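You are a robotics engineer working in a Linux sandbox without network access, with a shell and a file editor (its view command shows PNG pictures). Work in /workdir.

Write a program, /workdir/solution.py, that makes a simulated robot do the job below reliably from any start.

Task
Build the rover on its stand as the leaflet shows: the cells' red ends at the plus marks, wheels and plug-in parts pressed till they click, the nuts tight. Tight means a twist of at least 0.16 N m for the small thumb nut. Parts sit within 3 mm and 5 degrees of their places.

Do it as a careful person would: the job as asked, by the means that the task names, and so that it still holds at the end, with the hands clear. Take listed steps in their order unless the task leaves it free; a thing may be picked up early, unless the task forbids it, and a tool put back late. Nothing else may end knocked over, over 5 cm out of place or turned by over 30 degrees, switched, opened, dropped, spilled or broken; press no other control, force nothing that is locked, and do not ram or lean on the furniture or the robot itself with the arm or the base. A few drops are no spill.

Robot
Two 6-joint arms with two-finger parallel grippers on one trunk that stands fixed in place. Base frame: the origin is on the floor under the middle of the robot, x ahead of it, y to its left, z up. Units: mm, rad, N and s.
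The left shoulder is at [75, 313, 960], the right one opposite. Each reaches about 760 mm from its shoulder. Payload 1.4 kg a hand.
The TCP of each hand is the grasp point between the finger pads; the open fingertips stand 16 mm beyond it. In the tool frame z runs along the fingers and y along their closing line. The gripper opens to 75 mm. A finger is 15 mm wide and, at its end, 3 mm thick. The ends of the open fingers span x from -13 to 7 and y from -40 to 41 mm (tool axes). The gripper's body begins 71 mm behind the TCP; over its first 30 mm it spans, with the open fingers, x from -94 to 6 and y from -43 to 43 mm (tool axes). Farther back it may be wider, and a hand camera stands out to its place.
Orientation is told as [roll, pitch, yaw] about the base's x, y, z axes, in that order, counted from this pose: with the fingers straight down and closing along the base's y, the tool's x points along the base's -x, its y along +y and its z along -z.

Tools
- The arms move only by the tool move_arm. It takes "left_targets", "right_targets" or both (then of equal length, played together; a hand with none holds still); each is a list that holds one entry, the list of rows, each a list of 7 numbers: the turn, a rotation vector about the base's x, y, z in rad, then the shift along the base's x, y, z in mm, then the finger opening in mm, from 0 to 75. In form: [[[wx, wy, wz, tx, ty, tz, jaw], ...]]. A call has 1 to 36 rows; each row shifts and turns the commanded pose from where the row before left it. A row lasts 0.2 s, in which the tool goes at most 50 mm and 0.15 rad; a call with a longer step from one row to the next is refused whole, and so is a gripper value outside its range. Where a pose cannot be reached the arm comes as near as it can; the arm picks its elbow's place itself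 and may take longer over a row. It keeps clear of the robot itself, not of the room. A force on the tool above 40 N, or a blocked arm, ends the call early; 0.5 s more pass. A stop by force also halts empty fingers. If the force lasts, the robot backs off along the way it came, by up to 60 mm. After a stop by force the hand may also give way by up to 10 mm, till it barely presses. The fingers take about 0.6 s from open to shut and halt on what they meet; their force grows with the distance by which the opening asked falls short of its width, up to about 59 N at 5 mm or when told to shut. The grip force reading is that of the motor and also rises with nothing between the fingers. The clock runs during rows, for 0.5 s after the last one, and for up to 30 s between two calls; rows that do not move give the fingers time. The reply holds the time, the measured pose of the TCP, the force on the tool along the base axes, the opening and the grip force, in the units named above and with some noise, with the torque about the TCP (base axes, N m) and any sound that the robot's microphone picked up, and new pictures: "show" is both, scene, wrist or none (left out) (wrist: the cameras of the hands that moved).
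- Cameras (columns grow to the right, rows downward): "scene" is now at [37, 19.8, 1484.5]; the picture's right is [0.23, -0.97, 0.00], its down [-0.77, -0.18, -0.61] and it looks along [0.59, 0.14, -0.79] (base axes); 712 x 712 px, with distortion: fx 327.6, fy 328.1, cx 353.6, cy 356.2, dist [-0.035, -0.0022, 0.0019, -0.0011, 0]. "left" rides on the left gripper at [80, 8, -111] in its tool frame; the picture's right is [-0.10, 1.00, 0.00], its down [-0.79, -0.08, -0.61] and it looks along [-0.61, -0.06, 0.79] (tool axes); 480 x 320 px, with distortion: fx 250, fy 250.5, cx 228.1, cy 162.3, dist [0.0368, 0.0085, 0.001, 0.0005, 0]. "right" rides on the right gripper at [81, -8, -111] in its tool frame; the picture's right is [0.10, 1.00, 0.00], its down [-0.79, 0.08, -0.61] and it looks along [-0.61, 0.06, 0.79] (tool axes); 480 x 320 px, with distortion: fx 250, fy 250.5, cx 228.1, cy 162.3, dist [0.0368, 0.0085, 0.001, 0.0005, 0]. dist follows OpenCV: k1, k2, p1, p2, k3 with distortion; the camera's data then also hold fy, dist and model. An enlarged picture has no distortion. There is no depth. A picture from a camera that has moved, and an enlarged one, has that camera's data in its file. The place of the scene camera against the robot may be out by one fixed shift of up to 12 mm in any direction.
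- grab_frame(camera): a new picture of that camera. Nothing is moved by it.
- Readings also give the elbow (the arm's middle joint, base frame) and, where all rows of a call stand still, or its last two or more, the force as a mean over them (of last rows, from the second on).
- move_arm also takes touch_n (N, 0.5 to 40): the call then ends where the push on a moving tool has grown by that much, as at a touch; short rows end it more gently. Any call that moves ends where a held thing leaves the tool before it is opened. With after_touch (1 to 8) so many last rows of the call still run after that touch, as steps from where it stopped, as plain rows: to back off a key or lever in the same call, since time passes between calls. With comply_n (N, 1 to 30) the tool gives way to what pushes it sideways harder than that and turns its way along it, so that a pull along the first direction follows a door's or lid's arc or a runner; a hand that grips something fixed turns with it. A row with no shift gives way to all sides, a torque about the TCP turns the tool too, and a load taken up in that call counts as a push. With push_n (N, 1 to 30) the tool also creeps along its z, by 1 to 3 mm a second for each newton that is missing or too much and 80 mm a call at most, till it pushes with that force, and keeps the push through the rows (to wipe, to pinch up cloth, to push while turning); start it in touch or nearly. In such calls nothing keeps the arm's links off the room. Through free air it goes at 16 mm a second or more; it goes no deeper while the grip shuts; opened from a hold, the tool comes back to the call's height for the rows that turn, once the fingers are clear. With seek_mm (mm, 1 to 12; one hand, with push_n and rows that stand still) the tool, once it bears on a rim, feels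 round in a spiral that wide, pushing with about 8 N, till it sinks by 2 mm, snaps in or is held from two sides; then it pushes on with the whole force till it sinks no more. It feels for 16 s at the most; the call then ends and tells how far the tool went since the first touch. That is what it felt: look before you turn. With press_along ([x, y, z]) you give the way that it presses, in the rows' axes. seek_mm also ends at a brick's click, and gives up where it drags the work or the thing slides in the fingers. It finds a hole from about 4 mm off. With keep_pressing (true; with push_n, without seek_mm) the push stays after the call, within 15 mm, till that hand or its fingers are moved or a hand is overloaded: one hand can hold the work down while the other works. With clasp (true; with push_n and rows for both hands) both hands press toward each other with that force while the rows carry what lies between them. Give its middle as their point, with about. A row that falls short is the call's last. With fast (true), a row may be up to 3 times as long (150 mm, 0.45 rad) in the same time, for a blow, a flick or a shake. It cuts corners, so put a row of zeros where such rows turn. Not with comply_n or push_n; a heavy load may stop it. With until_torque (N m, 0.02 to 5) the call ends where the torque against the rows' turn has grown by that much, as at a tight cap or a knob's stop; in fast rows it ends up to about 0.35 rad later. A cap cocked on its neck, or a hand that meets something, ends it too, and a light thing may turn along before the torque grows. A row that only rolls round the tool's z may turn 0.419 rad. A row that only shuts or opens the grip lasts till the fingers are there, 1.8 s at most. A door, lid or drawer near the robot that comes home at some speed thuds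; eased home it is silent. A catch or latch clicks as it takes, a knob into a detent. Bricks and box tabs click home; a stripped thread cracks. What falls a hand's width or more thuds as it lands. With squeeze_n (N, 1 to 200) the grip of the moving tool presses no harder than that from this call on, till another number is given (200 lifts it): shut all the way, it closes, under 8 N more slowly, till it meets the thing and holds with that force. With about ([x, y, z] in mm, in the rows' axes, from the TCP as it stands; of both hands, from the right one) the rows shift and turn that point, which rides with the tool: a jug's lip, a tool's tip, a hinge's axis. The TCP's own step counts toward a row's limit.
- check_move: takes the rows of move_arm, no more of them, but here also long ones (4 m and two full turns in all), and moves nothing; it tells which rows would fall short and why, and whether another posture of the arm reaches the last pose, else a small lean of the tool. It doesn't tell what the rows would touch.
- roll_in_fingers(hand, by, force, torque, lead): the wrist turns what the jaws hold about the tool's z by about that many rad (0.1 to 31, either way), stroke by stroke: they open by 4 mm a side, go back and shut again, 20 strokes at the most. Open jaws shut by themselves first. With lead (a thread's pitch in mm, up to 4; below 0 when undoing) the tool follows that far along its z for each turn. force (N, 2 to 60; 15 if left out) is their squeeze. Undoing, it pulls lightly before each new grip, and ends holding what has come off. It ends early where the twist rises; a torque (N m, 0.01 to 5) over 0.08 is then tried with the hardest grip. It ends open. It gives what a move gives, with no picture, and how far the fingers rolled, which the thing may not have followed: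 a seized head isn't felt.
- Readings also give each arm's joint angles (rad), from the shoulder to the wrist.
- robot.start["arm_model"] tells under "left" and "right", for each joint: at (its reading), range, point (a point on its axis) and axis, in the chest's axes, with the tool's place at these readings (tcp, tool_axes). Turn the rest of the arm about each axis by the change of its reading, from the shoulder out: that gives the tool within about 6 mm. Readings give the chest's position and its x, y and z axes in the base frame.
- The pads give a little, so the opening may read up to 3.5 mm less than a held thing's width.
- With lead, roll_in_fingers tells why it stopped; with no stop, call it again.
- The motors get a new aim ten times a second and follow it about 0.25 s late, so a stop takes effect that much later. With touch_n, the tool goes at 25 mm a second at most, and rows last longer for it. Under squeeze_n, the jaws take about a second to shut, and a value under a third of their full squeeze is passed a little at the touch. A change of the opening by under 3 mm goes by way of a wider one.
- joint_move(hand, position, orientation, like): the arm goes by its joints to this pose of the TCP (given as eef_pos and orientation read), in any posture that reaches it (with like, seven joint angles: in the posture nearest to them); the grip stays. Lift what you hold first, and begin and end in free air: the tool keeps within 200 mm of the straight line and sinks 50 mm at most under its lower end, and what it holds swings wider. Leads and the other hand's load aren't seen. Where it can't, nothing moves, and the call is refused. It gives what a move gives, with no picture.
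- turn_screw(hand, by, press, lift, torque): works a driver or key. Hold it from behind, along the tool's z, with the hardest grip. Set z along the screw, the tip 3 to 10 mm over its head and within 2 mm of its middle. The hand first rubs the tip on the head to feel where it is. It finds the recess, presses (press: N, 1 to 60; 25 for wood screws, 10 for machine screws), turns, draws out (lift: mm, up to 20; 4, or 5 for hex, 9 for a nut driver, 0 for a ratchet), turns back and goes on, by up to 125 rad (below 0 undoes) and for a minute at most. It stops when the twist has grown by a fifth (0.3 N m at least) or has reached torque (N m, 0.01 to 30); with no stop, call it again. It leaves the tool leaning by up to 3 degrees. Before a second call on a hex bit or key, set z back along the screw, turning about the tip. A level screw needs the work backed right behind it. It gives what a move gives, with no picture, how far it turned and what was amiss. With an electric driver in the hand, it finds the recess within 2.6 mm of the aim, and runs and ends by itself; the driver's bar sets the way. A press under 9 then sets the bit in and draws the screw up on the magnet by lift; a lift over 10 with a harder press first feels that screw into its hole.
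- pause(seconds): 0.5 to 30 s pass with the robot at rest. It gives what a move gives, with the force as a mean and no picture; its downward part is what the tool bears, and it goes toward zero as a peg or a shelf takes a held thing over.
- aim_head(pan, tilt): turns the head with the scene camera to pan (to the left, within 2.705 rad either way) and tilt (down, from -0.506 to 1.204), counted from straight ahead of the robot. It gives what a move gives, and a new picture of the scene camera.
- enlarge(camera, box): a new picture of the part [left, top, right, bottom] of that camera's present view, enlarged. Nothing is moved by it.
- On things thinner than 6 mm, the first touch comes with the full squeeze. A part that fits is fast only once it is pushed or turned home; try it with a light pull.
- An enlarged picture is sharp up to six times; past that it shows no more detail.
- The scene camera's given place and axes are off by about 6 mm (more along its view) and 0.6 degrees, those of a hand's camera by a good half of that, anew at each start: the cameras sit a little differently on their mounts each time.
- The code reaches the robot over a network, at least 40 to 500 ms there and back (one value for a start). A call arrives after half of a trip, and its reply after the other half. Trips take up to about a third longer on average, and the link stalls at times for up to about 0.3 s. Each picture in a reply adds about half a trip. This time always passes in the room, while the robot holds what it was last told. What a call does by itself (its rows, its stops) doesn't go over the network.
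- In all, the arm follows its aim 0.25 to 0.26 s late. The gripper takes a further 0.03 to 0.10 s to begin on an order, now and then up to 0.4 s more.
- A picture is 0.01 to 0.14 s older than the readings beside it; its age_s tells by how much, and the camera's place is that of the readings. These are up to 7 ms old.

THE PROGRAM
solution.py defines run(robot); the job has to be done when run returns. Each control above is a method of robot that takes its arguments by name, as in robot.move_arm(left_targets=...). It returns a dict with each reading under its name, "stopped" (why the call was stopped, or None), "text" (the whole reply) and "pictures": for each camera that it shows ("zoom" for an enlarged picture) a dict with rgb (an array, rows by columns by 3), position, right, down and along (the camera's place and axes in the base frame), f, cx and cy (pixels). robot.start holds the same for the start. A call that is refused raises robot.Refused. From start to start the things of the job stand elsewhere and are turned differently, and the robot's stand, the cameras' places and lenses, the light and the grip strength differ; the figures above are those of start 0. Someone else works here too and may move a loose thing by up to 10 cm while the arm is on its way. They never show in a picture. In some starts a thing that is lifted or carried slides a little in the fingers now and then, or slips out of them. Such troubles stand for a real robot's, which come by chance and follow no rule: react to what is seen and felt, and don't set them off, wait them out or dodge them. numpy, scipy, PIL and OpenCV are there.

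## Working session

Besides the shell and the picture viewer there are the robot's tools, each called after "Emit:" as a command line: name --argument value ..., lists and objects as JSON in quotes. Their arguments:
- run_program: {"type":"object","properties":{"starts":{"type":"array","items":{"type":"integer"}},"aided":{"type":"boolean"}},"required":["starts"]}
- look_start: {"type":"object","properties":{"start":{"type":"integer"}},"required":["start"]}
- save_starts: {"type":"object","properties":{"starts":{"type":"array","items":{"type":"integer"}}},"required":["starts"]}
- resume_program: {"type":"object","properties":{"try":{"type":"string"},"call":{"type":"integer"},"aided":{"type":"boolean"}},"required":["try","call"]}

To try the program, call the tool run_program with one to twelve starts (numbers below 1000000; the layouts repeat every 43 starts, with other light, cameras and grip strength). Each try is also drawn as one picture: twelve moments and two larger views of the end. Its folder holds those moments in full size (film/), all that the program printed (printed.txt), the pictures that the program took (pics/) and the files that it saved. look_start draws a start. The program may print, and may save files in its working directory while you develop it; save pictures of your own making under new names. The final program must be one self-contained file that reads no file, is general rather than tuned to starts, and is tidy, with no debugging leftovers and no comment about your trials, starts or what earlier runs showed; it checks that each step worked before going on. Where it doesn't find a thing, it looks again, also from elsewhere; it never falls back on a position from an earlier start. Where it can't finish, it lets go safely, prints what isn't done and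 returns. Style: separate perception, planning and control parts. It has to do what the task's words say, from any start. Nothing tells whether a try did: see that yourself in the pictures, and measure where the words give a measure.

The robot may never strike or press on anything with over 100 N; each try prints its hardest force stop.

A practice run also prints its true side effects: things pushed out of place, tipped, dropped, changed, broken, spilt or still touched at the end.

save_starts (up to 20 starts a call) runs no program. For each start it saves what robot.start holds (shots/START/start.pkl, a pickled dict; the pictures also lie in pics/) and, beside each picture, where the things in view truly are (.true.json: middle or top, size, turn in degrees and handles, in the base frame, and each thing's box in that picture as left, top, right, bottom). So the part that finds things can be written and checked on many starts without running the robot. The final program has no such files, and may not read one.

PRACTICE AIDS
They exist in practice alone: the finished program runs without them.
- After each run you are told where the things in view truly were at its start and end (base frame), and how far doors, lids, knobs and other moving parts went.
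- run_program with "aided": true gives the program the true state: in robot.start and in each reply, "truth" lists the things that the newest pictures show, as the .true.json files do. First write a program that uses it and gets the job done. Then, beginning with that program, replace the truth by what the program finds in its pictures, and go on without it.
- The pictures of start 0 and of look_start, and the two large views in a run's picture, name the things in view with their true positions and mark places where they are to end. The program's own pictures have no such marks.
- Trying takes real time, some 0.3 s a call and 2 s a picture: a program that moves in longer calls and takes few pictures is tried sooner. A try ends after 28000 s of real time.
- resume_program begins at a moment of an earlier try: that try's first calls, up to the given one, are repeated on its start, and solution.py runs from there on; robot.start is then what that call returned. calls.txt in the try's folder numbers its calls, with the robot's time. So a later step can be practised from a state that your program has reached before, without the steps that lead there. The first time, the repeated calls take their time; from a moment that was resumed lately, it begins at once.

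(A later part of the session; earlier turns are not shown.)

```bash
cd /workdir; cat src/d_bench.py
```

```text
from c_vision import *


# ======================================================================
# Perception: what lies where on the bench
# ======================================================================

class Trouble(Exception):
    """A step did not work."""


class Part(Body):
    """A part of the kit.

    seat is set once it is mounted. A level part rests flat on one surface; a rough one has only been made out from afar.
    """

    def __init__(self, kind, at, level=True, rough=False, merit=0.0):
        super().__init__(kind.shape, at)
        self.kind, self.seat, self.level, self.rough, self.merit = kind, None, level, rough, merit

    @property
    def freedom(self):
        return spread((1, 1, 4), (3, 3, 0.7)) if self.level else spread(6, 3)

    @property
    def middle(self):
        return apply(self.pose, self.kind.middle)


def tint(rgb):
    """Hue and saturation as log ratios, and the log of the brightness."""
    logs = np.log(np.asarray(rgb, np.float32) + 12)
    level = logs.mean(axis=-1)
    return logs - level[..., None], level


@functools.cache
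def resting_turns(kind):
    """The turns in which a part can rest on a level surface, without repeats."""
    hulls = [ConvexHull(s.points) for s in kind.shape.solids]
    weight = np.average([h.points.mean(axis=0) for h in hulls], axis=0, weights=[h.volume for h in hulls])
    points = kind.shape.points - weight
    downs = []
    for down in sorted(ConvexHull(points).equations[:, :3], key=lambda n: -abs(n[2])):
        level = Rotation.align_vectors([-Z], [down])[0].as_matrix()
        tipped = unit(np.array([(0.16 * np.cos(a), 0.16 * np.sin(a), -1) for a in np.arange(8) * np.pi / 4])) @ level
        if (points @ tipped.T).max(axis=0).min() < (points @ down).max() - 0.05:
            continue
        same = [t @ down for t in kind.twins]
        if not any(length(d - s) < 0.2 if kind.axis is None else abs((d - s) @ kind.axis) < 0.1
                   for d, _ in downs for s in same):
            downs.append((down, level))
    return [level for _, level in downs]


class Bench:
    """The known things, in a frame near the robot's base frame in which the mat is level."""

    def __init__(self, chassis):
        self.chassis = Body(CHASSIS, chassis)
        self.level = chassis[2, 3] - CHASSIS_HEIGHT
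        self.mat = Body(Shape([box(-900, 900, -1200, 1200, -5, 0, MAT, plain=True)]),
                        pose((*chassis[:2, 3], self.level)), weight=0)
        self.trays, self.obstacles, self.parts, self.refuted = [], [], [], []
        self.front = chassis[0, 3] - 110

    def fixtures(self):
        return [self.mat, self.chassis] + self.trays

    def bodies(self, without=()):
        return [b for b in self.fixtures() + self.parts if b not in without]

    def loose(self, kind):
        return [p for p in self.parts if p.kind is kind and p.seat is None]

    def mounted(self, seat):
        return next((p for p in self.parts if p.seat is seat), None)

    def lose(self, part):
        self.parts.remove(part)
        if part.rough:
            self.refuted.append(part)

    def lacking(self):
        kinds = [seat.kind for seat in STEPS]
        for part in self.parts:
            kinds.remove(part.kind)
        return kinds

    def floors(self, place, reach):
        """The heights of the surfaces that lie within reach of a place."""
        levels, covered = [], False
        for body in [p for p in self.parts if p.kind is DECK] + [self.chassis] + self.trays:
            corners = body.shape.solids[0].points
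            local = apply(inverse(body.pose), place)[:2]
            outside = np.max([corners.min(axis=0)[:2] - local, local - corners.max(axis=0)[:2]])
            if outside < reach and not covered:
                levels.append(body.pose[2, 3] + corners[:, 2].max())
            covered |= outside < -reach
        return levels + [self.level] * (not covered)

    def top_view(self, view, camera, height, half=(300, 700), cell=2.0):
        """The picture laid flat on a level plane round the chassis, and the place of each of its cells."""
        x, y = np.meshgrid(np.arange(-half[0], half[0], cell), np.arange(-half[1], half[1], cell), indexing="ij")
        places = np.stack([x + self.chassis.pose[0, 3], y + self.chassis.pose[1, 3], np.full(x.shape, height)], axis=-1)
        pixels = view.pixels(apply(inverse(camera), places))
        return view.colours(pixels, 1.2) * view.holds(pixels)[..., None], places


class Survey:
    """Finds the chassis, the trays, the nested parts and the big obstacles with the head's camera."""

    AIMS = [(0, 1.0), (0, 0.75), (0.6, 0.9), (-0.6, 0.9), (0, 1.2)]
    AREA = np.array([(x, y, z) for x in (-230, 230) for y in (-480, 510) for z in (-35, 10)])
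    TILE = 142

    def __init__(self, robot):
        self.robot = robot
        self.wide = self.camera = None

    def enlarged(self, points):
        """A sharp view of the region round some points."""
        pixels = np.clip(self.wide.pixels(apply(inverse(self.camera), points)), 0, self.wide.size)
        low, high = pixels.min(axis=0), pixels.max(axis=0)
        counts = np.maximum(np.ceil((high - low) / (self.TILE - 8)), 1).astype(int)
        pictures = []
        for tile in np.ndindex(*counts):
            middle = low + (high - low) * (np.array(tile) + 0.5) / counts
            corner = np.clip(middle - self.TILE / 2, 0, self.wide.size - self.TILE).astype(int)
            reply = self.robot.enlarge(camera="scene", box=[*corner.tolist(), *(corner + self.TILE).tolist()])
            pictures.append(reply["pictures"]["zoom"])
        return View.joined(pictures, self.wide)

    def whole(self, bench):
        return self.enlarged(self.AREA + bench.chassis.pose[:3, 3])

    def run(self):
        """Returns the bench and the view in which it was found."""
        for pan, tilt in self.AIMS:
            self.wide = View(self.robot.aim_head(pan=pan, tilt=tilt)["pictures"]["scene"])
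            for guess in self.red_plates():
                self.camera = self.wide.reported
                view = self.enlarged(self.AREA + guess)
                bench = self.find_chassis(view, guess)
                if bench:
                    self.find_trays(view, bench)
                    self.find_obstacles(bench)
                    return bench, view
        raise Trouble("the chassis is nowhere to be seen")

    def again(self, bench):
        """A new view of the bench, from which the loose parts that have gone are struck off."""
        view = self.whole(bench)
        self.camera = Fit([view], self.camera, spread(0.1, 1), bench.fixtures()).refine((6, 3, 2)).camera
        bench.parts = [p for p in bench.parts if p.seat or still_there(view, self.camera, bench, p).support > 0.3]
        return view

    def red_plates(self):
        """The places of the largest red patches, taken to be as large as the chassis."""
        r, g, b = np.moveaxis(self.wide.image.astype(float), 2, 0)
        red = ((r > 2.3 * g) & (r > 2.0 * b) & (g < 1.5 * b) & (r > 50)).astype(np.uint8)
        patches = [cv2.convexHull(c) for c in cv2.findContours(red, cv2.RETR_EXTERNAL, cv2.CHAIN_APPROX_SIMPLE)[0]]
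        plate = ConvexHull(CHASSIS.solids[0].points[:, :2]).volume
        for patch in sorted(patches, key=cv2.contourArea, reverse=True)[:2]:
            rays = self.wide.rays(patch[:, 0]) @ self.wide.reported[:3, :3].T
            if cv2.contourArea(patch) > 500 and rays[:, 2].max() < -0.2:
                flat = rays / -rays[:, 2:]
                drop = np.sqrt(plate / ConvexHull(flat[:, :2]).volume)
                yield self.wide.reported[:3, 3] + drop * (flat.min(axis=0) + flat.max(axis=0)) / 2

    def find_chassis(self, view, guess):
        for yaw in np.radians([0, 10, -10, 20, -20]):
            bench = Bench(pose(guess, rot_z(yaw)))
            chassis = Body(CHASSIS, bench.chassis.pose, spread((0, 0, 6), 30))
            fit = Fit([view], self.wide.reported, spread((0.6, 0.6, 0), 0), [chassis, bench.mat])
            fit.slide(40, chassis).refine((24, 16, 12, 6, 3, 2))
            if chassis.support > 0.5:
                self.camera = fit.camera
                return Bench(chassis.pose)
        return None

    def find_trays(self, view, bench):
        colours, places = bench.top_view(view, self.camera, bench.level + BOARD_HEIGHT)
        wooden = np.float32(np.linalg.norm(tint(colours)[0] - tint(WOOD)[0], axis=2) < 0.25) * (colours[..., 0] > 45)
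        cell, across = places[1, 0, 0] - places[0, 0, 0], places[..., 1] - bench.chassis.pose[1, 3]
        for tray in TRAYS:
            x0, x1, y0, y1 = tray.bounds
            size = np.array([y1 - y0, x1 - x0]) / cell
            inner, outer = (cv2.boxFilter(wooden, -1, tuple((size + rim).astype(int)), normalize=False,
                                          borderType=cv2.BORDER_CONSTANT) for rim in (0, 16))
            score = (2 * inner - outer) * (np.abs(across * tray.side - 230) < 150)
            middle = places[np.unravel_index(score.argmax(), score.shape)]
            tries = []
            for yaw in heading(bench.chassis.pose) + np.radians([0, 3, -3, 7, -7]):
                at = pose(middle, rot_z(yaw)) @ pose((-(x0 + x1) / 2, -(y0 + y1) / 2, 0))
                board = Body(tray.shape, at, spread((0, 0, 4), (10, 10, 0)))
                nested = [Body(kind.shape, at @ nest, leader=board) for kind, nest in tray.nests]
                fit = Fit([view], self.camera, spread(0.1, 1.5), [board, *nested, *bench.fixtures()])
                fit.slide(20, board).refine((16, 12, 6, 3, 2))
                tries.append((np.median([b.support for b in [board] + nested]), board.pose, fit.camera))
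                if tries[-1][0] > 0.6:
                    break
            support, at, camera = max(tries, key=lambda t: t[0])
            if support > 0.35:
                self.camera = camera
                bench.trays.append(Body(tray.shape, at))
                bench.parts += [Part(kind, at @ nest) for kind, nest in tray.nests]
        fits = [still_there(view, self.camera, bench, p) for p in bench.parts]
        bench.parts = [Part(p.kind, fit.pose) for p, fit in zip(bench.parts, fits) if fit.support > 0.45]

    def find_obstacles(self, bench):
        """Wall off the leaflet behind the chassis and the orange cloth beside the trays."""
        colours, places = bench.top_view(self.wide, self.camera, bench.level, (450, 900))
        if bench.trays:
            wood = np.vstack([apply(b.pose, b.shape.solids[0].points[4:] * 0.8) for b in bench.trays])
            colours = colours * WOOD / np.median(self.wide.colours(self.wide.pixels(apply(inverse(self.camera), wood))[None], 1.2)[0], axis=0)
        hue, level = tint(colours)
        x0, y0 = bench.chassis.pose[:2, 3]
        green = (np.linalg.norm(hue - tint(MAT)[0], axis=2) < 0.2) & (np.abs(places[..., 1] - y0) < 400)
        bench.front = np.min(places[green.sum(axis=1) > 50, 0, 0], initial=bench.front)
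        pale = (np.linalg.norm(hue, axis=2) < 0.17) & (level > tint(WOOD)[1] - 0.3)
        for tray in bench.trays:
            corners, local = tray.shape.solids[0].points[:, :2], apply(inverse(tray.pose), places)[..., :2]
            pale &= np.any((local < corners.min(axis=0) - 25) | (local > corners.max(axis=0) + 25), axis=2)
        pale = cv2.morphologyEx(np.uint8(pale & (places[..., 0] > x0 + 110)), cv2.MORPH_OPEN, np.ones((5, 21)))
        solids = []
        for y in np.arange(y0 - 360, y0 + 360, 30):
            strip = places[(pale > 0) & (np.abs(places[..., 1] - y - 15) < 15)]
            if len(strip):
                solids.append(box(strip[:, 0].min() - 5, x0 + 600, y, y + 30, bench.level, bench.level + 300, WHITE))
        cloth = np.uint8(np.linalg.norm(hue - tint(ORANGE)[0], axis=2) < 0.3)
        cloth = cv2.morphologyEx(cloth, cv2.MORPH_OPEN, np.ones((17, 17)))
        for patch in cv2.findContours(cloth, cv2.RETR_EXTERNAL, cv2.CHAIN_APPROX_SIMPLE)[0]:
            corners = cv2.approxPolyDP(cv2.convexHull(patch), 2, True)[:, 0]
            solids.append(prism(places[corners[:, 1], corners[:, 0], :2], bench.level, bench.level + 55, ORANGE))
        bench.obstacles = [Body(Shape([s]), np.eye(4), weight=0) for s in solids]


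def still_there(view, camera, bench, part):
    """A part fitted where it was last seen."""
    body = Body(part.shape, part.pose, spread((0.5, 0.5, 3), (2, 2, 0.2)))
    Fit([view], camera, None, [body] + hiding(bench.bodies([part]), part.middle, 150)).refine((6, 3, 2))
    return body


def hiding(bodies, place, reach):
    """Copies of the bodies near a place that only hide things."""
    return [Body(b.shape, b.pose, riding=b.riding, weight=0) for b in bodies
            if b.riding or not isinstance(b, Part) or length(b.middle - place) < reach + b.kind.radius]


def resemblance(hue, level, colour, darker=0.3):
    """From 0 to 1: how like a colour each pixel is; shade may make it darker."""
    wanted_hue, wanted_level = tint(colour)
    off_hue = np.sum((hue - wanted_hue) ** 2, axis=-1) / (0.13 + 0.17 * np.linalg.norm(wanted_hue, axis=-1)) ** 2
    off_level = np.maximum(np.maximum(level - wanted_level - 0.3, wanted_level - darker - level), 0) / 0.25
    return np.exp(-(off_hue + off_level ** 2) / 2)


class Search:
    """Looks in one view for parts that lie anywhere on the bench, whichever way up."""

    def __init__(self, view, camera, bench, hand=()):
        self.view, self.camera, self.bench, self.hand = view, camera, bench, list(hand)
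        self.shrink = max(1.0, view.f / (camera[2, 3] - bench.level) * 0.8)
        small = cv2.resize(view.image, None, fx=1 / self.shrink, fy=1 / self.shrink, interpolation=cv2.INTER_AREA)
        self.size = np.array(small.shape[1::-1])
        expected, known = self.painted()
        small = small / self.light(small, expected, known)
        self.hue, self.level = tint(small)
        green = np.linalg.norm(self.hue - tint(MAT)[0], axis=2) < 0.25
        mat = resemblance(self.hue, self.level, np.median(small[green], axis=0) if green.sum() > 2000 else MAT, 0.8)
        wood = resemblance(self.hue, self.level, WOOD, 0.8) ** 2
        on_mat = cv2.morphologyEx(np.uint8(mat > 0.6), cv2.MORPH_OPEN, np.ones((7, 7))) | np.all(expected == WOOD, axis=2)
        inside = np.zeros(known.shape, np.uint8)
        if on_mat.any():
            cv2.fillConvexPoly(inside, cv2.convexHull(cv2.findNonZero(on_mat)), 1)
        things = resemblance(self.hue, self.level, expected, 0.8) * np.any(expected != MAT, axis=2) * np.any(expected != WOOD, axis=2)
        self.explained = np.max([mat, wood, cv2.dilate(np.float32(things), np.ones((3, 3))), known, 1 - inside], axis=0)

    def painted(self):
        """A rough picture of the known things, and the pixels of which nothing can be expected."""
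        expected, known = np.full((*self.size[::-1], 3), MAT, np.uint8), np.zeros(self.size[::-1], np.uint8)
        for body in self.bench.bodies([self.bench.mat]) + self.bench.obstacles + self.hand:
            for solid in body.shape.solids:
                points = apply(body.seen_from(self.camera), solid.points)
                if points[:, 2].min() > 5:
                    outline = cv2.convexHull(np.int32(np.round(self.view.pixels(points) / self.shrink)))
                    if solid.shiny or not body.weight or isinstance(body, Part):
                        cv2.fillConvexPoly(known, outline, 1)
                    elif not solid.plain:
                        cv2.fillConvexPoly(expected, outline, solid.colour)
        return expected, cv2.dilate(known, np.ones((5, 5)))

    @staticmethod
    def light(small, expected, known):
        """The picture's brightness and cast, from the trays or else the mat."""
        for colour in (WOOD, MAT):
            seen = small[np.all(expected == colour, axis=2) & (known == 0)]
            seen = seen[np.linalg.norm(tint(seen)[0] - tint(colour)[0], axis=1) < 0.35]
            if len(seen) > 2000:
                return np.maximum(np.median(seen, axis=0) / colour, 0.2).astype(np.float32)
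        return np.ones(3, np.float32)

    def ray(self, cell):
        return self.camera[:3, :3] @ self.view.rays((np.asarray(cell) + 0.5) * self.shrink - 0.5)

    def met(self, cell, height):
        """Where the ray through a cell of the small picture reaches a height."""
        ray = self.ray(cell)
        return self.camera[:3, 3] + ray * (height - self.camera[2, 3]) / min(ray[2], -0.05)

    def cell_of(self, points):
        return (self.view.pixels(apply(inverse(self.camera), points)) + 0.5) / self.shrink - 0.5

    def spots(self, kind):
        """Cells at which the part's colour shows and no known thing accounts for it."""
        odd = np.float32(np.maximum(resemblance(self.hue, self.level, kind.mark, 0.6) - self.explained, 0))
        odd = cv2.morphologyEx(odd, cv2.MORPH_OPEN, np.ones((2, 2)))
        scale = self.view.f / length(self.met(self.size / 2, self.bench.level) - self.camera[:3, 3]) / self.shrink
        size = max(0.3 * kind.radius * scale, 2)
        score = cv2.GaussianBlur(odd, (0, 0), size) - cv2.GaussianBlur(odd, (0, 0), 3 * size)
        for _ in range(8):
            cell = np.unravel_index(score.argmax(), score.shape)[::-1]
            if score[cell[::-1]] < 0.03:
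                return
            yield cell
            cv2.circle(score, tuple(map(int, cell)), int(3 * size), 0, -1)

    def evidence(self, kind, at, reach):
        """How much better a part explains the colours than what is known: in all, for each cell, and at which shift."""
        corners = self.cell_of(apply(at, kind.shape.points))
        low, high = np.floor(corners.min(axis=0)).astype(int), np.ceil(corners.max(axis=0)).astype(int) + 1
        if np.any(high - low > self.size) or np.any(high < 0) or np.any(low > self.size):
            return 0.0, 0.0, np.zeros(2)
        cells = np.stack(np.meshgrid(np.arange(low[0], high[0]), np.arange(low[1], high[1])), axis=-1)
        faces = first_faces(self.view, inverse(self.camera) @ at, kind.shape, (cells.reshape(-1, 2) + 0.5) * self.shrink - 0.5)
        mirrors_floor = kind.shape.shiny & (kind.shape.planes[:, :3] @ at[2, :3] < 0.3)
        solids = np.where((faces < 0) | mirrors_floor[faces], -1, kind.shape.owner[faces]).reshape(cells.shape[:2])
        rows, columns = (np.clip(np.arange(a - reach, b + reach), 0, n - 1) for a, b, n in zip(low[::-1], high[::-1], self.size[::-1]))
        window = np.ix_(rows, columns)
        hue, level, explained = self.hue[window], self.level[window], self.explained[window]
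        total = np.zeros((2 * reach + 1,) * 2, np.float32)
        for k in np.unique(solids[solids >= 0]):
            gain = resemblance(hue, level, kind.shape.solids[k].colour, 0.6) - explained
            total += cv2.matchTemplate(np.float32(gain), np.float32(solids == k), cv2.TM_CCORR)
        best = np.unravel_index(total.argmax(), total.shape)
        return total[best], total[best] / max((solids >= 0).sum(), 1), np.array(best[::-1]) - reach

    def guesses(self, kind, cell):
        """Resting poses at a spot, the likeliest first."""
        floor = self.bench.floors(self.met(cell, self.bench.level + 15), 0)[0]
        rated = []
        for rest in resting_turns(kind):
            heights = (kind.shape.points - kind.middle) @ rest[2]
            middle = self.met(cell, floor + 0.8 * np.ptp(heights))
            middle[2] = floor - heights.min()
            reach = int((0.5 * kind.radius + 2) * self.view.f / length(middle - self.camera[:3, 3]) / self.shrink)
            upright = kind.axis is not None and abs(rest[2] @ kind.axis) > 0.99
            turned = []
            for yaw in [0] if upright else np.radians(np.arange(0, 360, 15)):
                axes = rot_z(yaw) @ rest
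                total, each, shift = self.evidence(kind, pose(middle - axes @ kind.middle, axes), reach)
                at = pose(self.met(self.cell_of(middle) + shift, middle[2]) - axes @ kind.middle, axes)
                turned.append((each * max(total, 0) ** 0.5, at))
            rated += [t for k, t in enumerate(turned) if t[0] >= max(turned[k - 1][0], turned[(k + 1) % len(turned)][0])]
        rated.sort(key=lambda r: -r[0])
        return [at for score, at in rated[:8] if score > max(0.4 * rated[0][0], 1.5)]

    def settled(self, kind, at):
        """The guess fitted as lying level on each surface near it, and as leaning if things are near."""
        eye, middle = self.camera[:3, 3], apply(at, kind.middle)
        bottom = apply(at, kind.shape.points)[:, 2].min()
        others = hiding(self.bench.bodies(), middle, 60) + self.hand
        floors = self.bench.floors(middle, kind.radius)
        crowded = len(floors) > 1 or floors[0] > self.bench.level + 1
        for floor, level in itertools.product(floors, (True, False)):
            if not level and not (len(floors) > 1 or crowded and self.hand):
                continue
            start = shifted(at, (middle - eye) * (floor - bottom) / (middle - eye)[2])
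            body = Body(kind.shape, start, spread((1.5, 1.5, 10), (4, 4, 0.5)) if level else spread(10, (4, 4, 2)))
            Fit([self.view], self.camera, None, [body] + others).refine((8, 4, 3, 2))
            total, each, _ = self.evidence(kind, body.pose, 0)
            gap = abs(apply(body.pose, kind.shape.points)[:, 2].min() - floor)
            borne = min(abs(floor - f) for f in self.bench.floors(apply(body.pose, kind.middle), 2)) < 1
            upright = (-0.25 * (not self.hand) if kind is SPACER else 0.15) * (body.pose[2, 2] > 0.9)
            merit = body.support * body.count / (body.count + 10) + each + upright - 0.03 * gap
            yield total, Part(kind, body.pose, level, True, merit - (0.06 if not level else 0 if borne else 0.3))

    def candidates(self, kind, wanted=lambda place: True):
        """The ways in which the best spot can be read as a part of this kind, the likeliest first."""
        found = [[]]
        for cell in self.spots(kind):
            if wanted(self.met(cell, self.bench.level + 15)):
                fits = [f for at in self.guesses(kind, cell) for f in self.settled(kind, at)]
                found.append([p for total, p in sorted(fits, key=lambda f: -f[1].merit * max(f[0], 0) ** 0.1) if p.merit > 0.8])
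                if found[-1] and found[-1][0].merit > 1.35:
                    break
        return max(found, key=lambda parts: parts[0].merit if parts else 0)

    def complete(self):
        """Look for every part that the bench lacks; the big ones first, as they hide the small ones."""
        for kind in sorted(self.bench.lacking(), key=lambda k: (k is SPACER, -k.radius)):
            refuted = [p.middle for p in self.bench.refuted if p.kind is kind]
            for part in self.candidates(kind, lambda place: all(length(place - r) > 20 for r in refuted))[:1]:
                self.bench.parts.append(part)
                outline = cv2.convexHull(np.int32(np.round(self.cell_of(apply(part.pose, kind.shape.points)))))
                cv2.fillConvexPoly(self.explained, outline, 1)
                cv2.polylines(self.explained, [outline], True, 1, 3)
                note("found", kind.name, part.middle, part.pose[2, 2], part.level, part.merit)
```

```bash
cd /workdir; cat src/b_models.py
```

```text
from a_geometry import *


# ======================================================================
# The kit and the hand: shapes, colours, ways to hold each part, and the leaflet's steps
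# ======================================================================

RED, BLACK, WHITE, HOLE = (180, 62, 56), (60, 60, 59), (232, 230, 222), (32, 20, 18)
MAT, WOOD, STEEL, BRASS = (48, 84, 64), (160, 137, 101), (160, 158, 150), (180, 132, 38)
TEAL, PURPLE, GREEN, BLUE = (42, 150, 142), (109, 59, 159), (50, 130, 66), (52, 84, 165)
ORANGE, YELLOW, NYLON, PLUG = (225, 119, 42), (235, 185, 32), (204, 201, 191), (38, 38, 38)

X, Y, Z = np.eye(3)
ALONG_Y, HALF_TURN = rot_x(-np.pi / 2), rot_z(np.pi)

CHASSIS_HEIGHT, BOARD_HEIGHT = 35.4, 10.0
POSTS = [(70, 0), (-16, 50), (-16, -50)]
POST_HEIGHT, DECK_LEVEL, DECK_THICKNESS = 39.5, 28.0, 5.0


def both_sides(solids):
    return solids + [Solid(s.points * [1, -1, 1], s.colour, s.plain, s.shiny) for s in solids]


def placed(solids, place=(0, 0, 0), axes=None):
    return [s.at(place, axes) for s in solids]


def keyed(half_x, half_y, cut):
    """A rectangle with the corner cut off that keys a plug."""
    return [(half_x, -half_y), (half_x, half_y), (cut - half_x, half_y), (-half_x, half_y - cut), (-half_x, -half_y)]


def chassis_solids():
    """The chassis on its stand; z is 0 on the plate, and the rover's nose points along -x."""
    plate = rounded([(94, -66), (94, 66), (-52, 66), (-102, 48), (-102, -48), (-52, -66)], 8)
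    solids = [prism(plate, -5, 0, RED), box(-100, 98.5, -54, 54, -CHASSIS_HEIGHT, 8.6 - CHASSIS_HEIGHT, (50, 45, 45)),
              cylinder(10.2, 0, 0.05, HOLE).at((-65, 0, 0)), prism(keyed(4.25, 18.25, 3.3), 0, 0.05, HOLE).at((-90, 0, 0))]
    for x in (-80, 80):
        solids += both_sides(placed([cylinder(3.5, 0, 0.05, (70, 30, 28), 16),
                                     cylinder(2, 0, 0.1, STEEL, 8, plain=True, shiny=True)], (x, 40, 0)))
    for x, y in POSTS:
        solids += placed([cylinder(2.85, 0, 30.2, (150, 45, 40), 12),
                          lathe([(2.85, 30.2), (2.85, 37.8), (2, POST_HEIGHT)], STEEL, 12, shiny=True)], (x, y, 0))
    cell_bay = [box(-9, 9, -32.2, 32.2, 0, 0.1, BLACK)] + both_sides(
        [box(-7.7, 7.7, 33.4, 36.3, 0, 13.8, BLACK), box(9.6, 12.2, 22.2, 27.7, 0, 9, BLACK),
         box(-12.2, -9.6, 22.2, 27.7, 0, 9, BLACK)])
    plus = [box(-4.7, 4.7, -1.1, 1.1, 0, 0.1, WHITE), box(-1.1, 1.1, -4.7, 4.7, 0, 0.1, WHITE)]
    solids += placed(cell_bay, (-32, 0, 0)) + placed(cell_bay, (3, 0, 0))
    solids += placed(plus, (-35, -44, 0)) + placed(plus, (8, -44, 0))
    motor_bay = [box(-12.4, 12.4, 9.4, 62, 0, 0.1, BLACK), box(-12.5, 12.5, 6.7, 9.4, 0, 10.8, BLACK)]
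    for s in (1, -1):
        motor_bay += [box(13.2 * s, 15.7 * s, 12.2, 21.7, 0, 10.6, BLACK), box(13.2 * s, 15.7 * s, 50.3, 62.4, 0, 10.6, BLACK),
                      box(6 * s, 15.6 * s, 62.6, 65.1, 0, 10.7, BLACK)]
    return solids + placed(both_sides(motor_bay), (39, 0, 0))


class Kind:
    """A type of part.

    pinches: (point between the pads, closing direction, width, cost) for each way to hold it.
    bites: (how far beyond the TCP that point lies, cost).
    axis: the axis about which it is round, if any. twins: further turns that map it onto itself.
    mark: the colour by which it is spotted. depth: how far it slides from first contact till it is home.
    push: the force in N with which it is first pressed, if it has to click.
    """

    def __init__(self, name, solids, pinches, mark, depth, push=0, axis=None, twins=(), bites=((11, 0), (13.5, 0.9))):
        self.name, self.shape, self.pinches, self.mark, self.bites = name, Shape(solids), pinches, mark, bites
        self.depth, self.push, self.axis, self.twins = depth, push, axis, [np.eye(3), *twins]
        self.middle = (self.shape.points.min(axis=0) + self.shape.points.max(axis=0)) / 2
        self.radius = np.linalg.norm(self.shape.points - self.middle, axis=1).max()


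def upright_pinches(x, heights, closing, width, cost=0.0):
    """Pinches one over the other: the higher, the less sure."""
    return [((x, 0, z), closing, width, cost + 0.25 * k) for k, z in enumerate(heights)]


CELL = Kind(
    "cell", placed([cylinder(8.85, -16.8, 32.5, TEAL), cylinder(8.85, -32.3, -16.8, (195, 54, 46)),
                    cylinder(7.3, 32, 32.6, STEEL, shiny=True)], axes=ALONG_Y),
    [((0, 0, 0), X, 18, 0), ((0, 11, 0), X, 18, 1.2), ((0, -11, 0), X, 18, 1.2), ((0, 0, 0), Y, 65, 2)],
    TEAL, 12, push=16, axis=Y, bites=((11, 0), (13, 0.5)))

MOTOR = Kind(
    "motor", [box(-12.5, 12.5, -22, 0, -12.5, 12.5, (170, 125, 35), shiny=True)] + placed(
        [cylinder(12.4, -51.8, -22, STEEL, shiny=True), cylinder(4.9, 0, 5.6, STEEL, 12, shiny=True),
         cylinder(2.5, 5.6, 16.4, STEEL, 12, shiny=True)], axes=ALONG_Y),
    [((0, -26, 0), X, 25, 0), ((0, -26, 3), X, 25, 0.3)]
    + [((0, -30, 0), rot_y(a) @ X, 25, 0.5) for a in np.radians([-36, -30, -24, -18, -10, 10, 18, 24, 30, 36])],
    BRASS, 11, twins=[rot_y(k * np.pi / 2) for k in (1, 2, 3)], bites=((11, 0), (13.5, 0.5)))

WHEEL = Kind(
    "wheel", placed([lathe([(26, -9), (27.9, -7), (27.9, 7), (26, 9)], (48, 48, 48), 40),
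                     cylinder(21, -9.1, 9.1, YELLOW, 32)], axes=ALONG_Y),
    [((0, 0, 0), X, 56, 0), ((0, 3, 0), X, 56, 1), ((0, -3, 0), X, 56, 1), ((0, 0, 20), Y, 18, 2)],
    YELLOW, 11, push=10, axis=Y, twins=[HALF_TURN], bites=((5, 0), (11, 0.5)))

SPACER = Kind(
    "spacer", [cylinder(6.2, -13.95, 13.95, (135, 122, 100), shiny=True), cylinder(6.18, -14, 14, STEEL, shiny=True),
               cylinder(3.3, -14.05, 14.05, (58, 55, 48), 16)],
    upright_pinches(0, (5, 8), X, 12) + [((3, 0, 0), Z, 28, 0.5)], STEEL, POST_HEIGHT, axis=Z, twins=[rot_x(np.pi)],
    bites=((9, 0), (11.5, 0.1), (14, 0.8)))

NUT = Kind(
    "nut", [cylinder(11.1, -6.5, 6.5, BRASS, shiny=True), cylinder(3.3, -6.55, 6.55, (60, 40, 15), 16)],
    upright_pinches(0, (1.5, 3, 4.5), X, 22.5) + [((4, 0, 0), Z, 13, 2)], BRASS, POST_HEIGHT - DECK_LEVEL - DECK_THICKNESS,
    axis=Z, twins=[rot_x(np.pi)])

DECK = Kind(
    "deck", [prism(rounded([(84, -62), (84, 62), (-44, 62), (-44, -62)], 8), 0, DECK_THICKNESS, NYLON),
             prism(keyed(16.5, 21.6, 7), 5, 15, PLUG).at((20.2, 0, 0)), prism(keyed(8.5, 12.6, 6.4), 5, 15, PLUG).at((-28.7, 0, 0)),
             cylinder(9.45, 5, 15, PLUG).at((62.2, -41, 0))]
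    + [cylinder(3.3, -0.05, 5.05, (58, 55, 48), 16).at((x, y, 0)) for x, y in POSTS],
    upright_pinches(20.2, (12.5, 14), Y, 43.2) + upright_pinches(20.2, (12.5, 14), X, 33, 0.1)
    + upright_pinches(-26.5, (12.5, 14), Y, 25.2, 1.5),
    NYLON, POST_HEIGHT - DECK_LEVEL)

LINE_SENSOR = Kind(
    "line sensor", [prism(keyed(4, 18, 3.3), 0, 9.5, PLUG), box(-6.9, 6.9, -22.9, 22.9, 9.5, 20.2, PURPLE)]
    + [box(1.6, 4.9, y - 1.65, y + 1.65, 20.2, 20.3, WHITE) for y in (-16, -8, 0, 8, 16)],
    upright_pinches(0, (16.5, 18), X, 14) + upright_pinches(0, (16.5, 18), Y, 46, 0.2)
    + [((x, 0, z), Y, 46, 1) for x in (-3.5, 3.5) for z in (12, 17)] + [((0, 0, 12), X, 14, 1)], PURPLE, 9.5, push=14)

CASTER = Kind(
    "caster", [lathe([(4, 0), (6, 2), (7.3, 4.5)], STEEL, 16, plain=True, shiny=True), cylinder(10, 4.5, 14.5, NYLON),
               lathe([(13.4, 14.5), (13.4, 25.5), (12.7, 26.2)], NYLON, 32)],
    upright_pinches(0, (21, 22.5, 24), X, 27) + [((0, 0, 13.1), Z, 26.2, 1.5)], NYLON, 14.5, push=13, axis=Z)

MODULE = Kind(
    "control module", [prism(keyed(13, 18, 4.5), 0, 7.2, PLUG), box(-16.9, 16.9, -21.9, 21.9, 7.2, 16.5, GREEN),
                       box(-3.9, 10, -2.8, 11.1, 16.5, 17.7, BLACK), box(-5.3, 11.6, -4.3, 12.5, 16.5, 16.8, STEEL, shiny=True),
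                       box(6.7, 15.6, -15.9, -7.9, 16.5, 19.3, STEEL, shiny=True),
                       box(-3.9, 0.2, -13.9, -9.9, 16.5, 18.4, (195, 54, 46))],
    upright_pinches(0, (13.5, 15), Y, 44) + upright_pinches(0, (13.5, 15), X, 34, 0.1) + [((0, 0, 10), Y, 44, 1)],
    GREEN, 7.2, push=16)

RANGER = Kind(
    "distance sensor", [prism(keyed(5, 10, 3.3), 0, 7.2, PLUG), box(-8.9, 8.9, -12.7, 12.7, 7.2, 14.4, BLUE),
                        box(3.1, 6, -21.8, 21.8, 15, 34.7, BLUE)]
    + both_sides(placed([cylinder(7.9, -7.85, 3.1, STEEL, shiny=True), cylinder(6.25, -7.95, -7.85, PLUG)],
                        (0, 12.5, 25.4), rot_y(np.pi / 2))),
    upright_pinches(2.5, (23, 27), Y, 43.6) + [((-1, 0, 25.4), Y, 43.6, 1)], BLUE, 7.2, push=16)

BEACON = Kind(
    "beacon", [cylinder(6.5, 0, 7, PLUG), cylinder(10.6, 7, 11.8, PLUG),
               lathe([(10.4, 11.8), (10.4, 23.8), (9.7, 26.4), (7.8, 28.3), (5.2, 29)], ORANGE)],
    upright_pinches(0, (17, 20), X, 21) + [((0, 0, 14.5), Z, 29, 1.5)], ORANGE, 7, push=16, axis=Z)


class Seat:
    """Where a part belongs, in the chassis's frame, and the direction from which it comes."""

    def __init__(self, name, kind, place, axes=None, entry=Z):
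        self.name, self.kind, self.pose, self.entry = name, kind, pose(place, axes), entry


ON_DECK = DECK_LEVEL + 7.8
POST_NAMES = ("rear", "left", "right")
STEPS = [
    Seat("rear cell", CELL, (3, 0, 9)), Seat("front cell", CELL, (-32, 0, 9)),
    Seat("line sensor", LINE_SENSOR, (-90, 0, -9.5)), Seat("caster", CASTER, (-65, 0, -14.5)),
    Seat("left motor", MOTOR, (39, 62, 12.5)), Seat("right motor", MOTOR, (39, -62, 12.5), HALF_TURN),
    Seat("left wheel", WHEEL, (39, 76.6, 12.5), entry=Y), Seat("right wheel", WHEEL, (39, -76.6, 12.5), HALF_TURN, -Y),
    *[Seat(name + " spacer", SPACER, (x, y, 14)) for name, (x, y) in zip(POST_NAMES, POSTS)],
    Seat("deck", DECK, (0, 0, DECK_LEVEL)),
    *[Seat(name + " nut", NUT, (x, y, DECK_LEVEL + DECK_THICKNESS + 6.5)) for name, (x, y) in zip(POST_NAMES, POSTS)],
    Seat("beacon", BEACON, (62.2, -41, ON_DECK)), Seat("distance sensor", RANGER, (-28.7, 0, ON_DECK)),
    Seat("control module", MODULE, (20.2, 0, ON_DECK))]


class Tray:
    """A wooden board with nests for parts; z is 0 on its top. side is +1 left of the chassis."""

    def __init__(self, side, bounds, fittings, nests):
        self.side, self.bounds = side, bounds
        self.nests = [(kind, pose(place, axes)) for kind, place, axes in nests]
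        rims = [rim.at((*at[:2, 3], 0), at[:3, :3]) for kind, at in self.nests for rim in NEST_RIMS.get(kind, [])]
        self.shape = Shape([box(*bounds, -BOARD_HEIGHT, 0, WOOD)] + fittings + rims)


def rim(x0, x1, y0, y1, height):
    return box(x0, x1, y0, y1, 0, height, (140, 115, 85), plain=True)


NEST_RIMS = {
    CELL: both_sides([rim(9.5, 15, 22, 28, 6), rim(-15, -9.5, 22, 28, 6)]),
    MOTOR: [rim(s * 13.2, s * 19, y0, y1, 8) for s in (1, -1) for y0, y1 in ((-50, -40), (-12, 3))],
    WHEEL: both_sides([rim(-17, 17, 9.5, 12.5, 8)]) + [rim(s * 20, s * 26, -9, 9, 8) for s in (1, -1)],
    LINE_SENSOR: [rim(-7.5, 7.5, -21.5, 21.5, 6)], MODULE: [rim(-17, 17, -22, 22, 5)],
    RANGER: [rim(-9, 9, -13, 13, 5)], BEACON: [rim(-7.5, 7.5, -7.5, 7.5, 5)]}

TRAYS = [
    Tray(+1, (-255, 44.3, -60, 179.7),
         placed([cylinder(14.9, 0, 16.7, (175, 152, 113)), cylinder(10.8, 16.7, 16.75, (85, 68, 45))], (-215.2, -5, 0))
         + [cylinder(2.2, 0, 8, STEEL, 8, plain=True, shiny=True).at((0, y, 0)) for y in (0, 60, 120)],
         [(CELL, (-219, 119.6, 9), None), (CELL, (-164, 119.6, 9), None), (LINE_SENSOR, (-155, -5, 0), None),
          (MOTOR, (-85, 31.9, 12.5), None), (WHEEL, (-81.2, 130.1, 28), None)]),
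    Tray(-1, (-104.8, 194.6, -144.8, 94.8), [],
         [(NUT, (0, y, 6.5), None) for y in (-60, 0, 60)]
         + [(MODULE, (57, 50, 0), None), (RANGER, (115, 50, 0), None), (BEACON, (167, 50, 0), None),
            (DECK, (91.8, -73.1, 12), None), (MOTOR, (-70, 13.2, 12.5), HALF_TURN), (WHEEL, (-53.8, -95.1, 28), HALF_TURN)])]

CHASSIS = Shape(chassis_solids())

# A finger's cross-sections in the tool frame: z, its span in x, and its span in y beyond half the opening.
FINGER_SECTIONS = np.array([(16, -5, 4.7, 0.3, 2.2), (14.3, -6.1, 6.3, -0.15, 2.45), (-13.35, -32.5, 6.3, 0.9, 7.5),
                            (-40.6, -57.2, 5.65, 3.2, 19.6), (-53.8, -86, 6.3, 3.3, 24.3), (-68, -88, 6.4, 3.9, 24.3)])
PINCH_POINT = np.array([0, 0, 11.0])
WIDEST_JAW = 75.0


def finger_shape(side):
    rings = [[(x, side * y, z) for x in (x0, x1) for y in (y0, y1)] for z, x0, x1, y0, y1 in FINGER_SECTIONS]
    return Shape([Solid(a + b, (52, 52, 54)) for a, b in zip(rings, rings[1:])])


FINGERS = {side: finger_shape(side) for side in (1, -1)}
PALM = Shape([box(-94, 6, -43, 43, -100, -68, None, plain=True)])
```

```bash
cd /workdir; cat dev/exp1.py dev/exp2.py; ls runs | head -60; ls runs/016_start7; head -c 1500 runs/016_start7/calls.txt; nproc
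```

```text
import os; os.environ['OMP_NUM_THREADS']=os.environ['OPENBLAS_NUM_THREADS']='1'
import sys,traceback; sys.path[:0]=['/workdir/dev','/workdir/src']
from rig import *
import rig
def truth(name):
    t=rig.ROBOT.truth or []
    return [ {k:v for k,v in x.items() if k not in('box','name','size')} for x in t if name in x.get('name','')]
def nut(w,seat,mode):
    carry=w.planner.next_carry(seat); note('carry',seat.name,carry); w.take(carry)
    arm,part,kind=carry.arm,carry.part,NUT
    terrain=Terrain(w.bench,[part])
    tool_at=lambda way: shifted(carry.goal,way*Z)@inverse(arm.hold)
    w.travel(arm,arm.calibration.joints(above(arm,tool_at(kind.depth+6),terrain,5)))
    w.see_load(arm,spread(0.7,0.4)); arm.go(tool_at(kind.depth+4),6); w.see_load(arm,spread(0.3,0.2))
    arm.settle(tool_at(kind.depth+3),Z,0.7); note('ready',difference(arm.pose,tool_at(kind.depth+3)),arm.force)
    arm.go(tool_at(-2),2,rest=2,free=False); note('on',difference(arm.pose,tool_at(0)),arm.force)
    w.see_load(arm,spread(2,2)); note('seen',difference(arm.pose@arm.hold,carry.goal))
    hold=arm.hold; h=difference(arm.pose@hold,carry.goal)[5]
    at=lambda a,z: shifted(carry.goal,z*Z)@pose(axes=rot_z(a*np.sign(carry.goal[2,2])))@inverse(hold)
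    A=np.radians(np.arange(-90,91,5))
    ok=[arm.linkage.margin(arm.calibration.joints(at(a,0)))>0.08 and crowding(at(a,0)[None],np.array([30.]),terrain)[0]<1 for a in A]
    lo=hi=18
    while lo>0 and ok[lo-1]: lo-=1
    while hi<36 and ok[hi+1]: hi+=1
    lo,hi=A[lo],A[hi]; note('range',np.degrees([lo,hi]))
    def arc(a,b,z0,z1,pace=0.1):
        n=int(abs(b-a)/pace)+1
        return [arm.calibration.joints(at(x,z)) for x,z in zip(np.linspace(a,b,n+1)[1:],np.linspace(z0,z1,n+1)[1:])]
    a=0; total=0; stops=0
    for k in range(30):
        arm.grip(0,mode['sq'],rest=1); w0=arm.width
        done=arm.follow(arc(a,lo,h-mode['push'],h-mode['push']-1),rest=2,free=False,**({'until_torque':mode['tq']} if mode['tq'] else {}))
        got=np.degrees(difference(arm.pose,at(lo,0))[2]); total+=np.degrees(a-lo)-got
        note('turned',k,w0,round(total),difference(arm.pose,at(lo,0)),arm.force,np.array(arm.reply[arm.name+'_moment'])*100)
        if not done: stops+=1
        arm.load=None; part.pose=shifted(carry.goal,h*Z); part.seat=seat
        if done: arm.go(at(lo,h),3,free=False)
        arm.grip(30)
        arm.follow(arc(lo+np.radians(got),hi,h,h,0.14)); a=hi
        body=w.eyes.look(arm,part,spread((2,2,0),(0.7,0.7,2))); h=difference(body.pose,carry.goal)[5]
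        note('nut',difference(body.pose,carry.goal),body.support)
        if body.support<0.3 or stops>=mode['stops']: break
        if h<0.5 and not mode['tq']: stops+=1
        arm.settle(at(a,h),0*Z,1.5,2)
    part.pose=carry.goal
    out=shifted(arm.pose,20*Z); arm.follow(arm.line(out,5)+arm.line(above(arm,out,Terrain(w.bench),0),15,out))
def run(robot):
    robot=install(robot)
    try:
        w=Worker(robot); w.prepare()
        for k in range(8,12): w.mount(STEPS[k])
        for k,mode in zip(range(12,15),[dict(sq=15,push=5,tq=0.2,stops=2),dict(sq=15,push=2,tq=0,stops=3),dict(sq=50,push=2,tq=0.4,stops=2)]): nut(w,STEPS[k],mode)
        for k in range(15,18): w.mount(STEPS[k])
    except Exception: rig.LOG.write(traceback.format_exc()); print(traceback.format_exc()[-600:])
import os; os.environ['OMP_NUM_THREADS']=os.environ['OPENBLAS_NUM_THREADS']='1'
import sys,traceback,pickle; sys.path[:0]=['/workdir/dev','/workdir/src']
from rig import *
def run(robot):
    w=Worker(robot)
    for a in w.arms: a.follow(a.sweep(w.parking(a)))
    rng=np.random.default_rng(int(os.getcwd().split('start')[-1])); out=[]
    for arm in w.arms:
        s=-arm.linkage.sign; n=0
        home=arm.linkage.joints(pose((400,s*200,860),rot_y(np.pi))); arm.follow(arm.sweep(home))
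        while n<70:
            y=s*rng.uniform(-120,480); z=rng.choice([750,790,850,900]); 
            R=rot_z(rng.uniform(-np.pi,np.pi))@rot_y(rng.uniform(0,0.8))@rot_z(rng.uniform(-np.pi,np.pi))@rot_y(np.pi)
            xs=np.arange(380,139,-20); m=np.array([arm.linkage.margin(arm.linkage.joints(pose((x,y,z),R))) for x in xs])
            if m[:9].min()<0.08: continue
            x1=xs[np.argmax(m<0.08)-1] if (m<0.08).any() else xs[-1]
            path=[arm.linkage.tool(q) for q in np.linspace(arm.q,arm.linkage.joints(pose((380,y,z),R)),7)]+[pose((x,y,z),R) for x in np.arange(370,x1-1,-10)]
            rows=[[float(v) for v in (*difference(b,a),40)] for a,b in zip(path,path[1:])]
            r=robot.check_move(**{arm.name+'_targets':[rows]}); n+=1
            out.append((arm.name,path,r['text']))
        arm.follow(arm.sweep(w.parking(arm)))
    pickle.dump(out,open('body.pkl','wb'))
002_start0
003_start6
004_start1
004_start14
004_start16
004_start3
005_start3
005_start4
005_start6
005_start7
006_start16
006_start3
007_start3
007_start4
008_start0
008_start1
008_start10
008_start11
008_start17
008_start4
008_start6
008_start7
009_start3
010_start3
010_start4
011_start3
012_start3
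012_start7
013_start3
014_start3
015_start3
016_start0
016_start1
016_start10
016_start11
016_start12
016_start2
016_start4
016_start5
016_start6
016_start7
016_start8
016_start9
calls.txt
film
film.png
log.txt
looks.pkl
pics
printed.txt
solution.py
1 1.2 s move_arm
2 5.6 s move_arm
3 7.2 s aim_head
4 8.0 s enlarge
5 8.8 s enlarge
6 9.5 s enlarge
7 10.3 s enlarge
8 11.1 s enlarge
9 12.0 s enlarge
10 12.7 s enlarge
11 13.4 s enlarge
12 31.2 s move_arm
13 31.6 s grab_frame
14 32.4 s grab_frame
15 36.2 s move_arm
16 36.7 s grab_frame
17 37.6 s grab_frame
18 42.1 s move_arm
19 42.6 s grab_frame
20 47.6 s move_arm
21 52.7 s move_arm
22 53.1 s grab_frame
23 54.0 s grab_frame
24 57.5 s move_arm
25 58.0 s grab_frame
26 58.8 s grab_frame
27 63.2 s move_arm
28 63.8 s grab_frame
29 67.1 s check_move
30 67.7 s check_move
31 70.7 s move_arm
32 71.2 s grab_frame
33 71.9 s enlarge
34 75.3 s move_arm
35 75.8 s grab_frame
36 76.5 s enlarge
37 79.8 s move_arm
38 80.9 s move_arm
39 83.1 s move_arm
40 83.7 s grab_frame
41 84.5 s enlarge
42 87.9 s move_arm
43 90.5 s move_arm
44 90.9 s grab_frame
45 91.7 s enlarge
46 94.4 s move_arm
47 94.9 s grab_frame
48 95.6 s enlarge
49 98.1 s move_arm
50 99.3 s move_arm
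51 100.7 s move_arm
52 101.9 s move_arm
53 104.5 s move_arm
54 111.2 s move_arm
55 115.1 s move_arm
56 115.6 s grab_frame
57 116.3 s enlarge
58 124.2 s move_arm
59 125.8 s move_arm
60 126.3 s grab_frame
61 127.1 s enlarge
62 131.7 s move_arm
63 134.0 s move_arm
64 135.4 s move_arm
65 135.9 s grab_frame
66 136.7 s enlarge
67 139.3 s move_arm
68 139.8 s grab_frame
69 140.7 s enlarge
70 143.0 s move_arm
71 144.2 s move_arm
72 145.4 s move_arm
73 146.7 s move_arm
74 149.3 s move_arm
75 156.0 s move_arm
76 159.8 s move_arm
77 160.3 s grab_fram2
```

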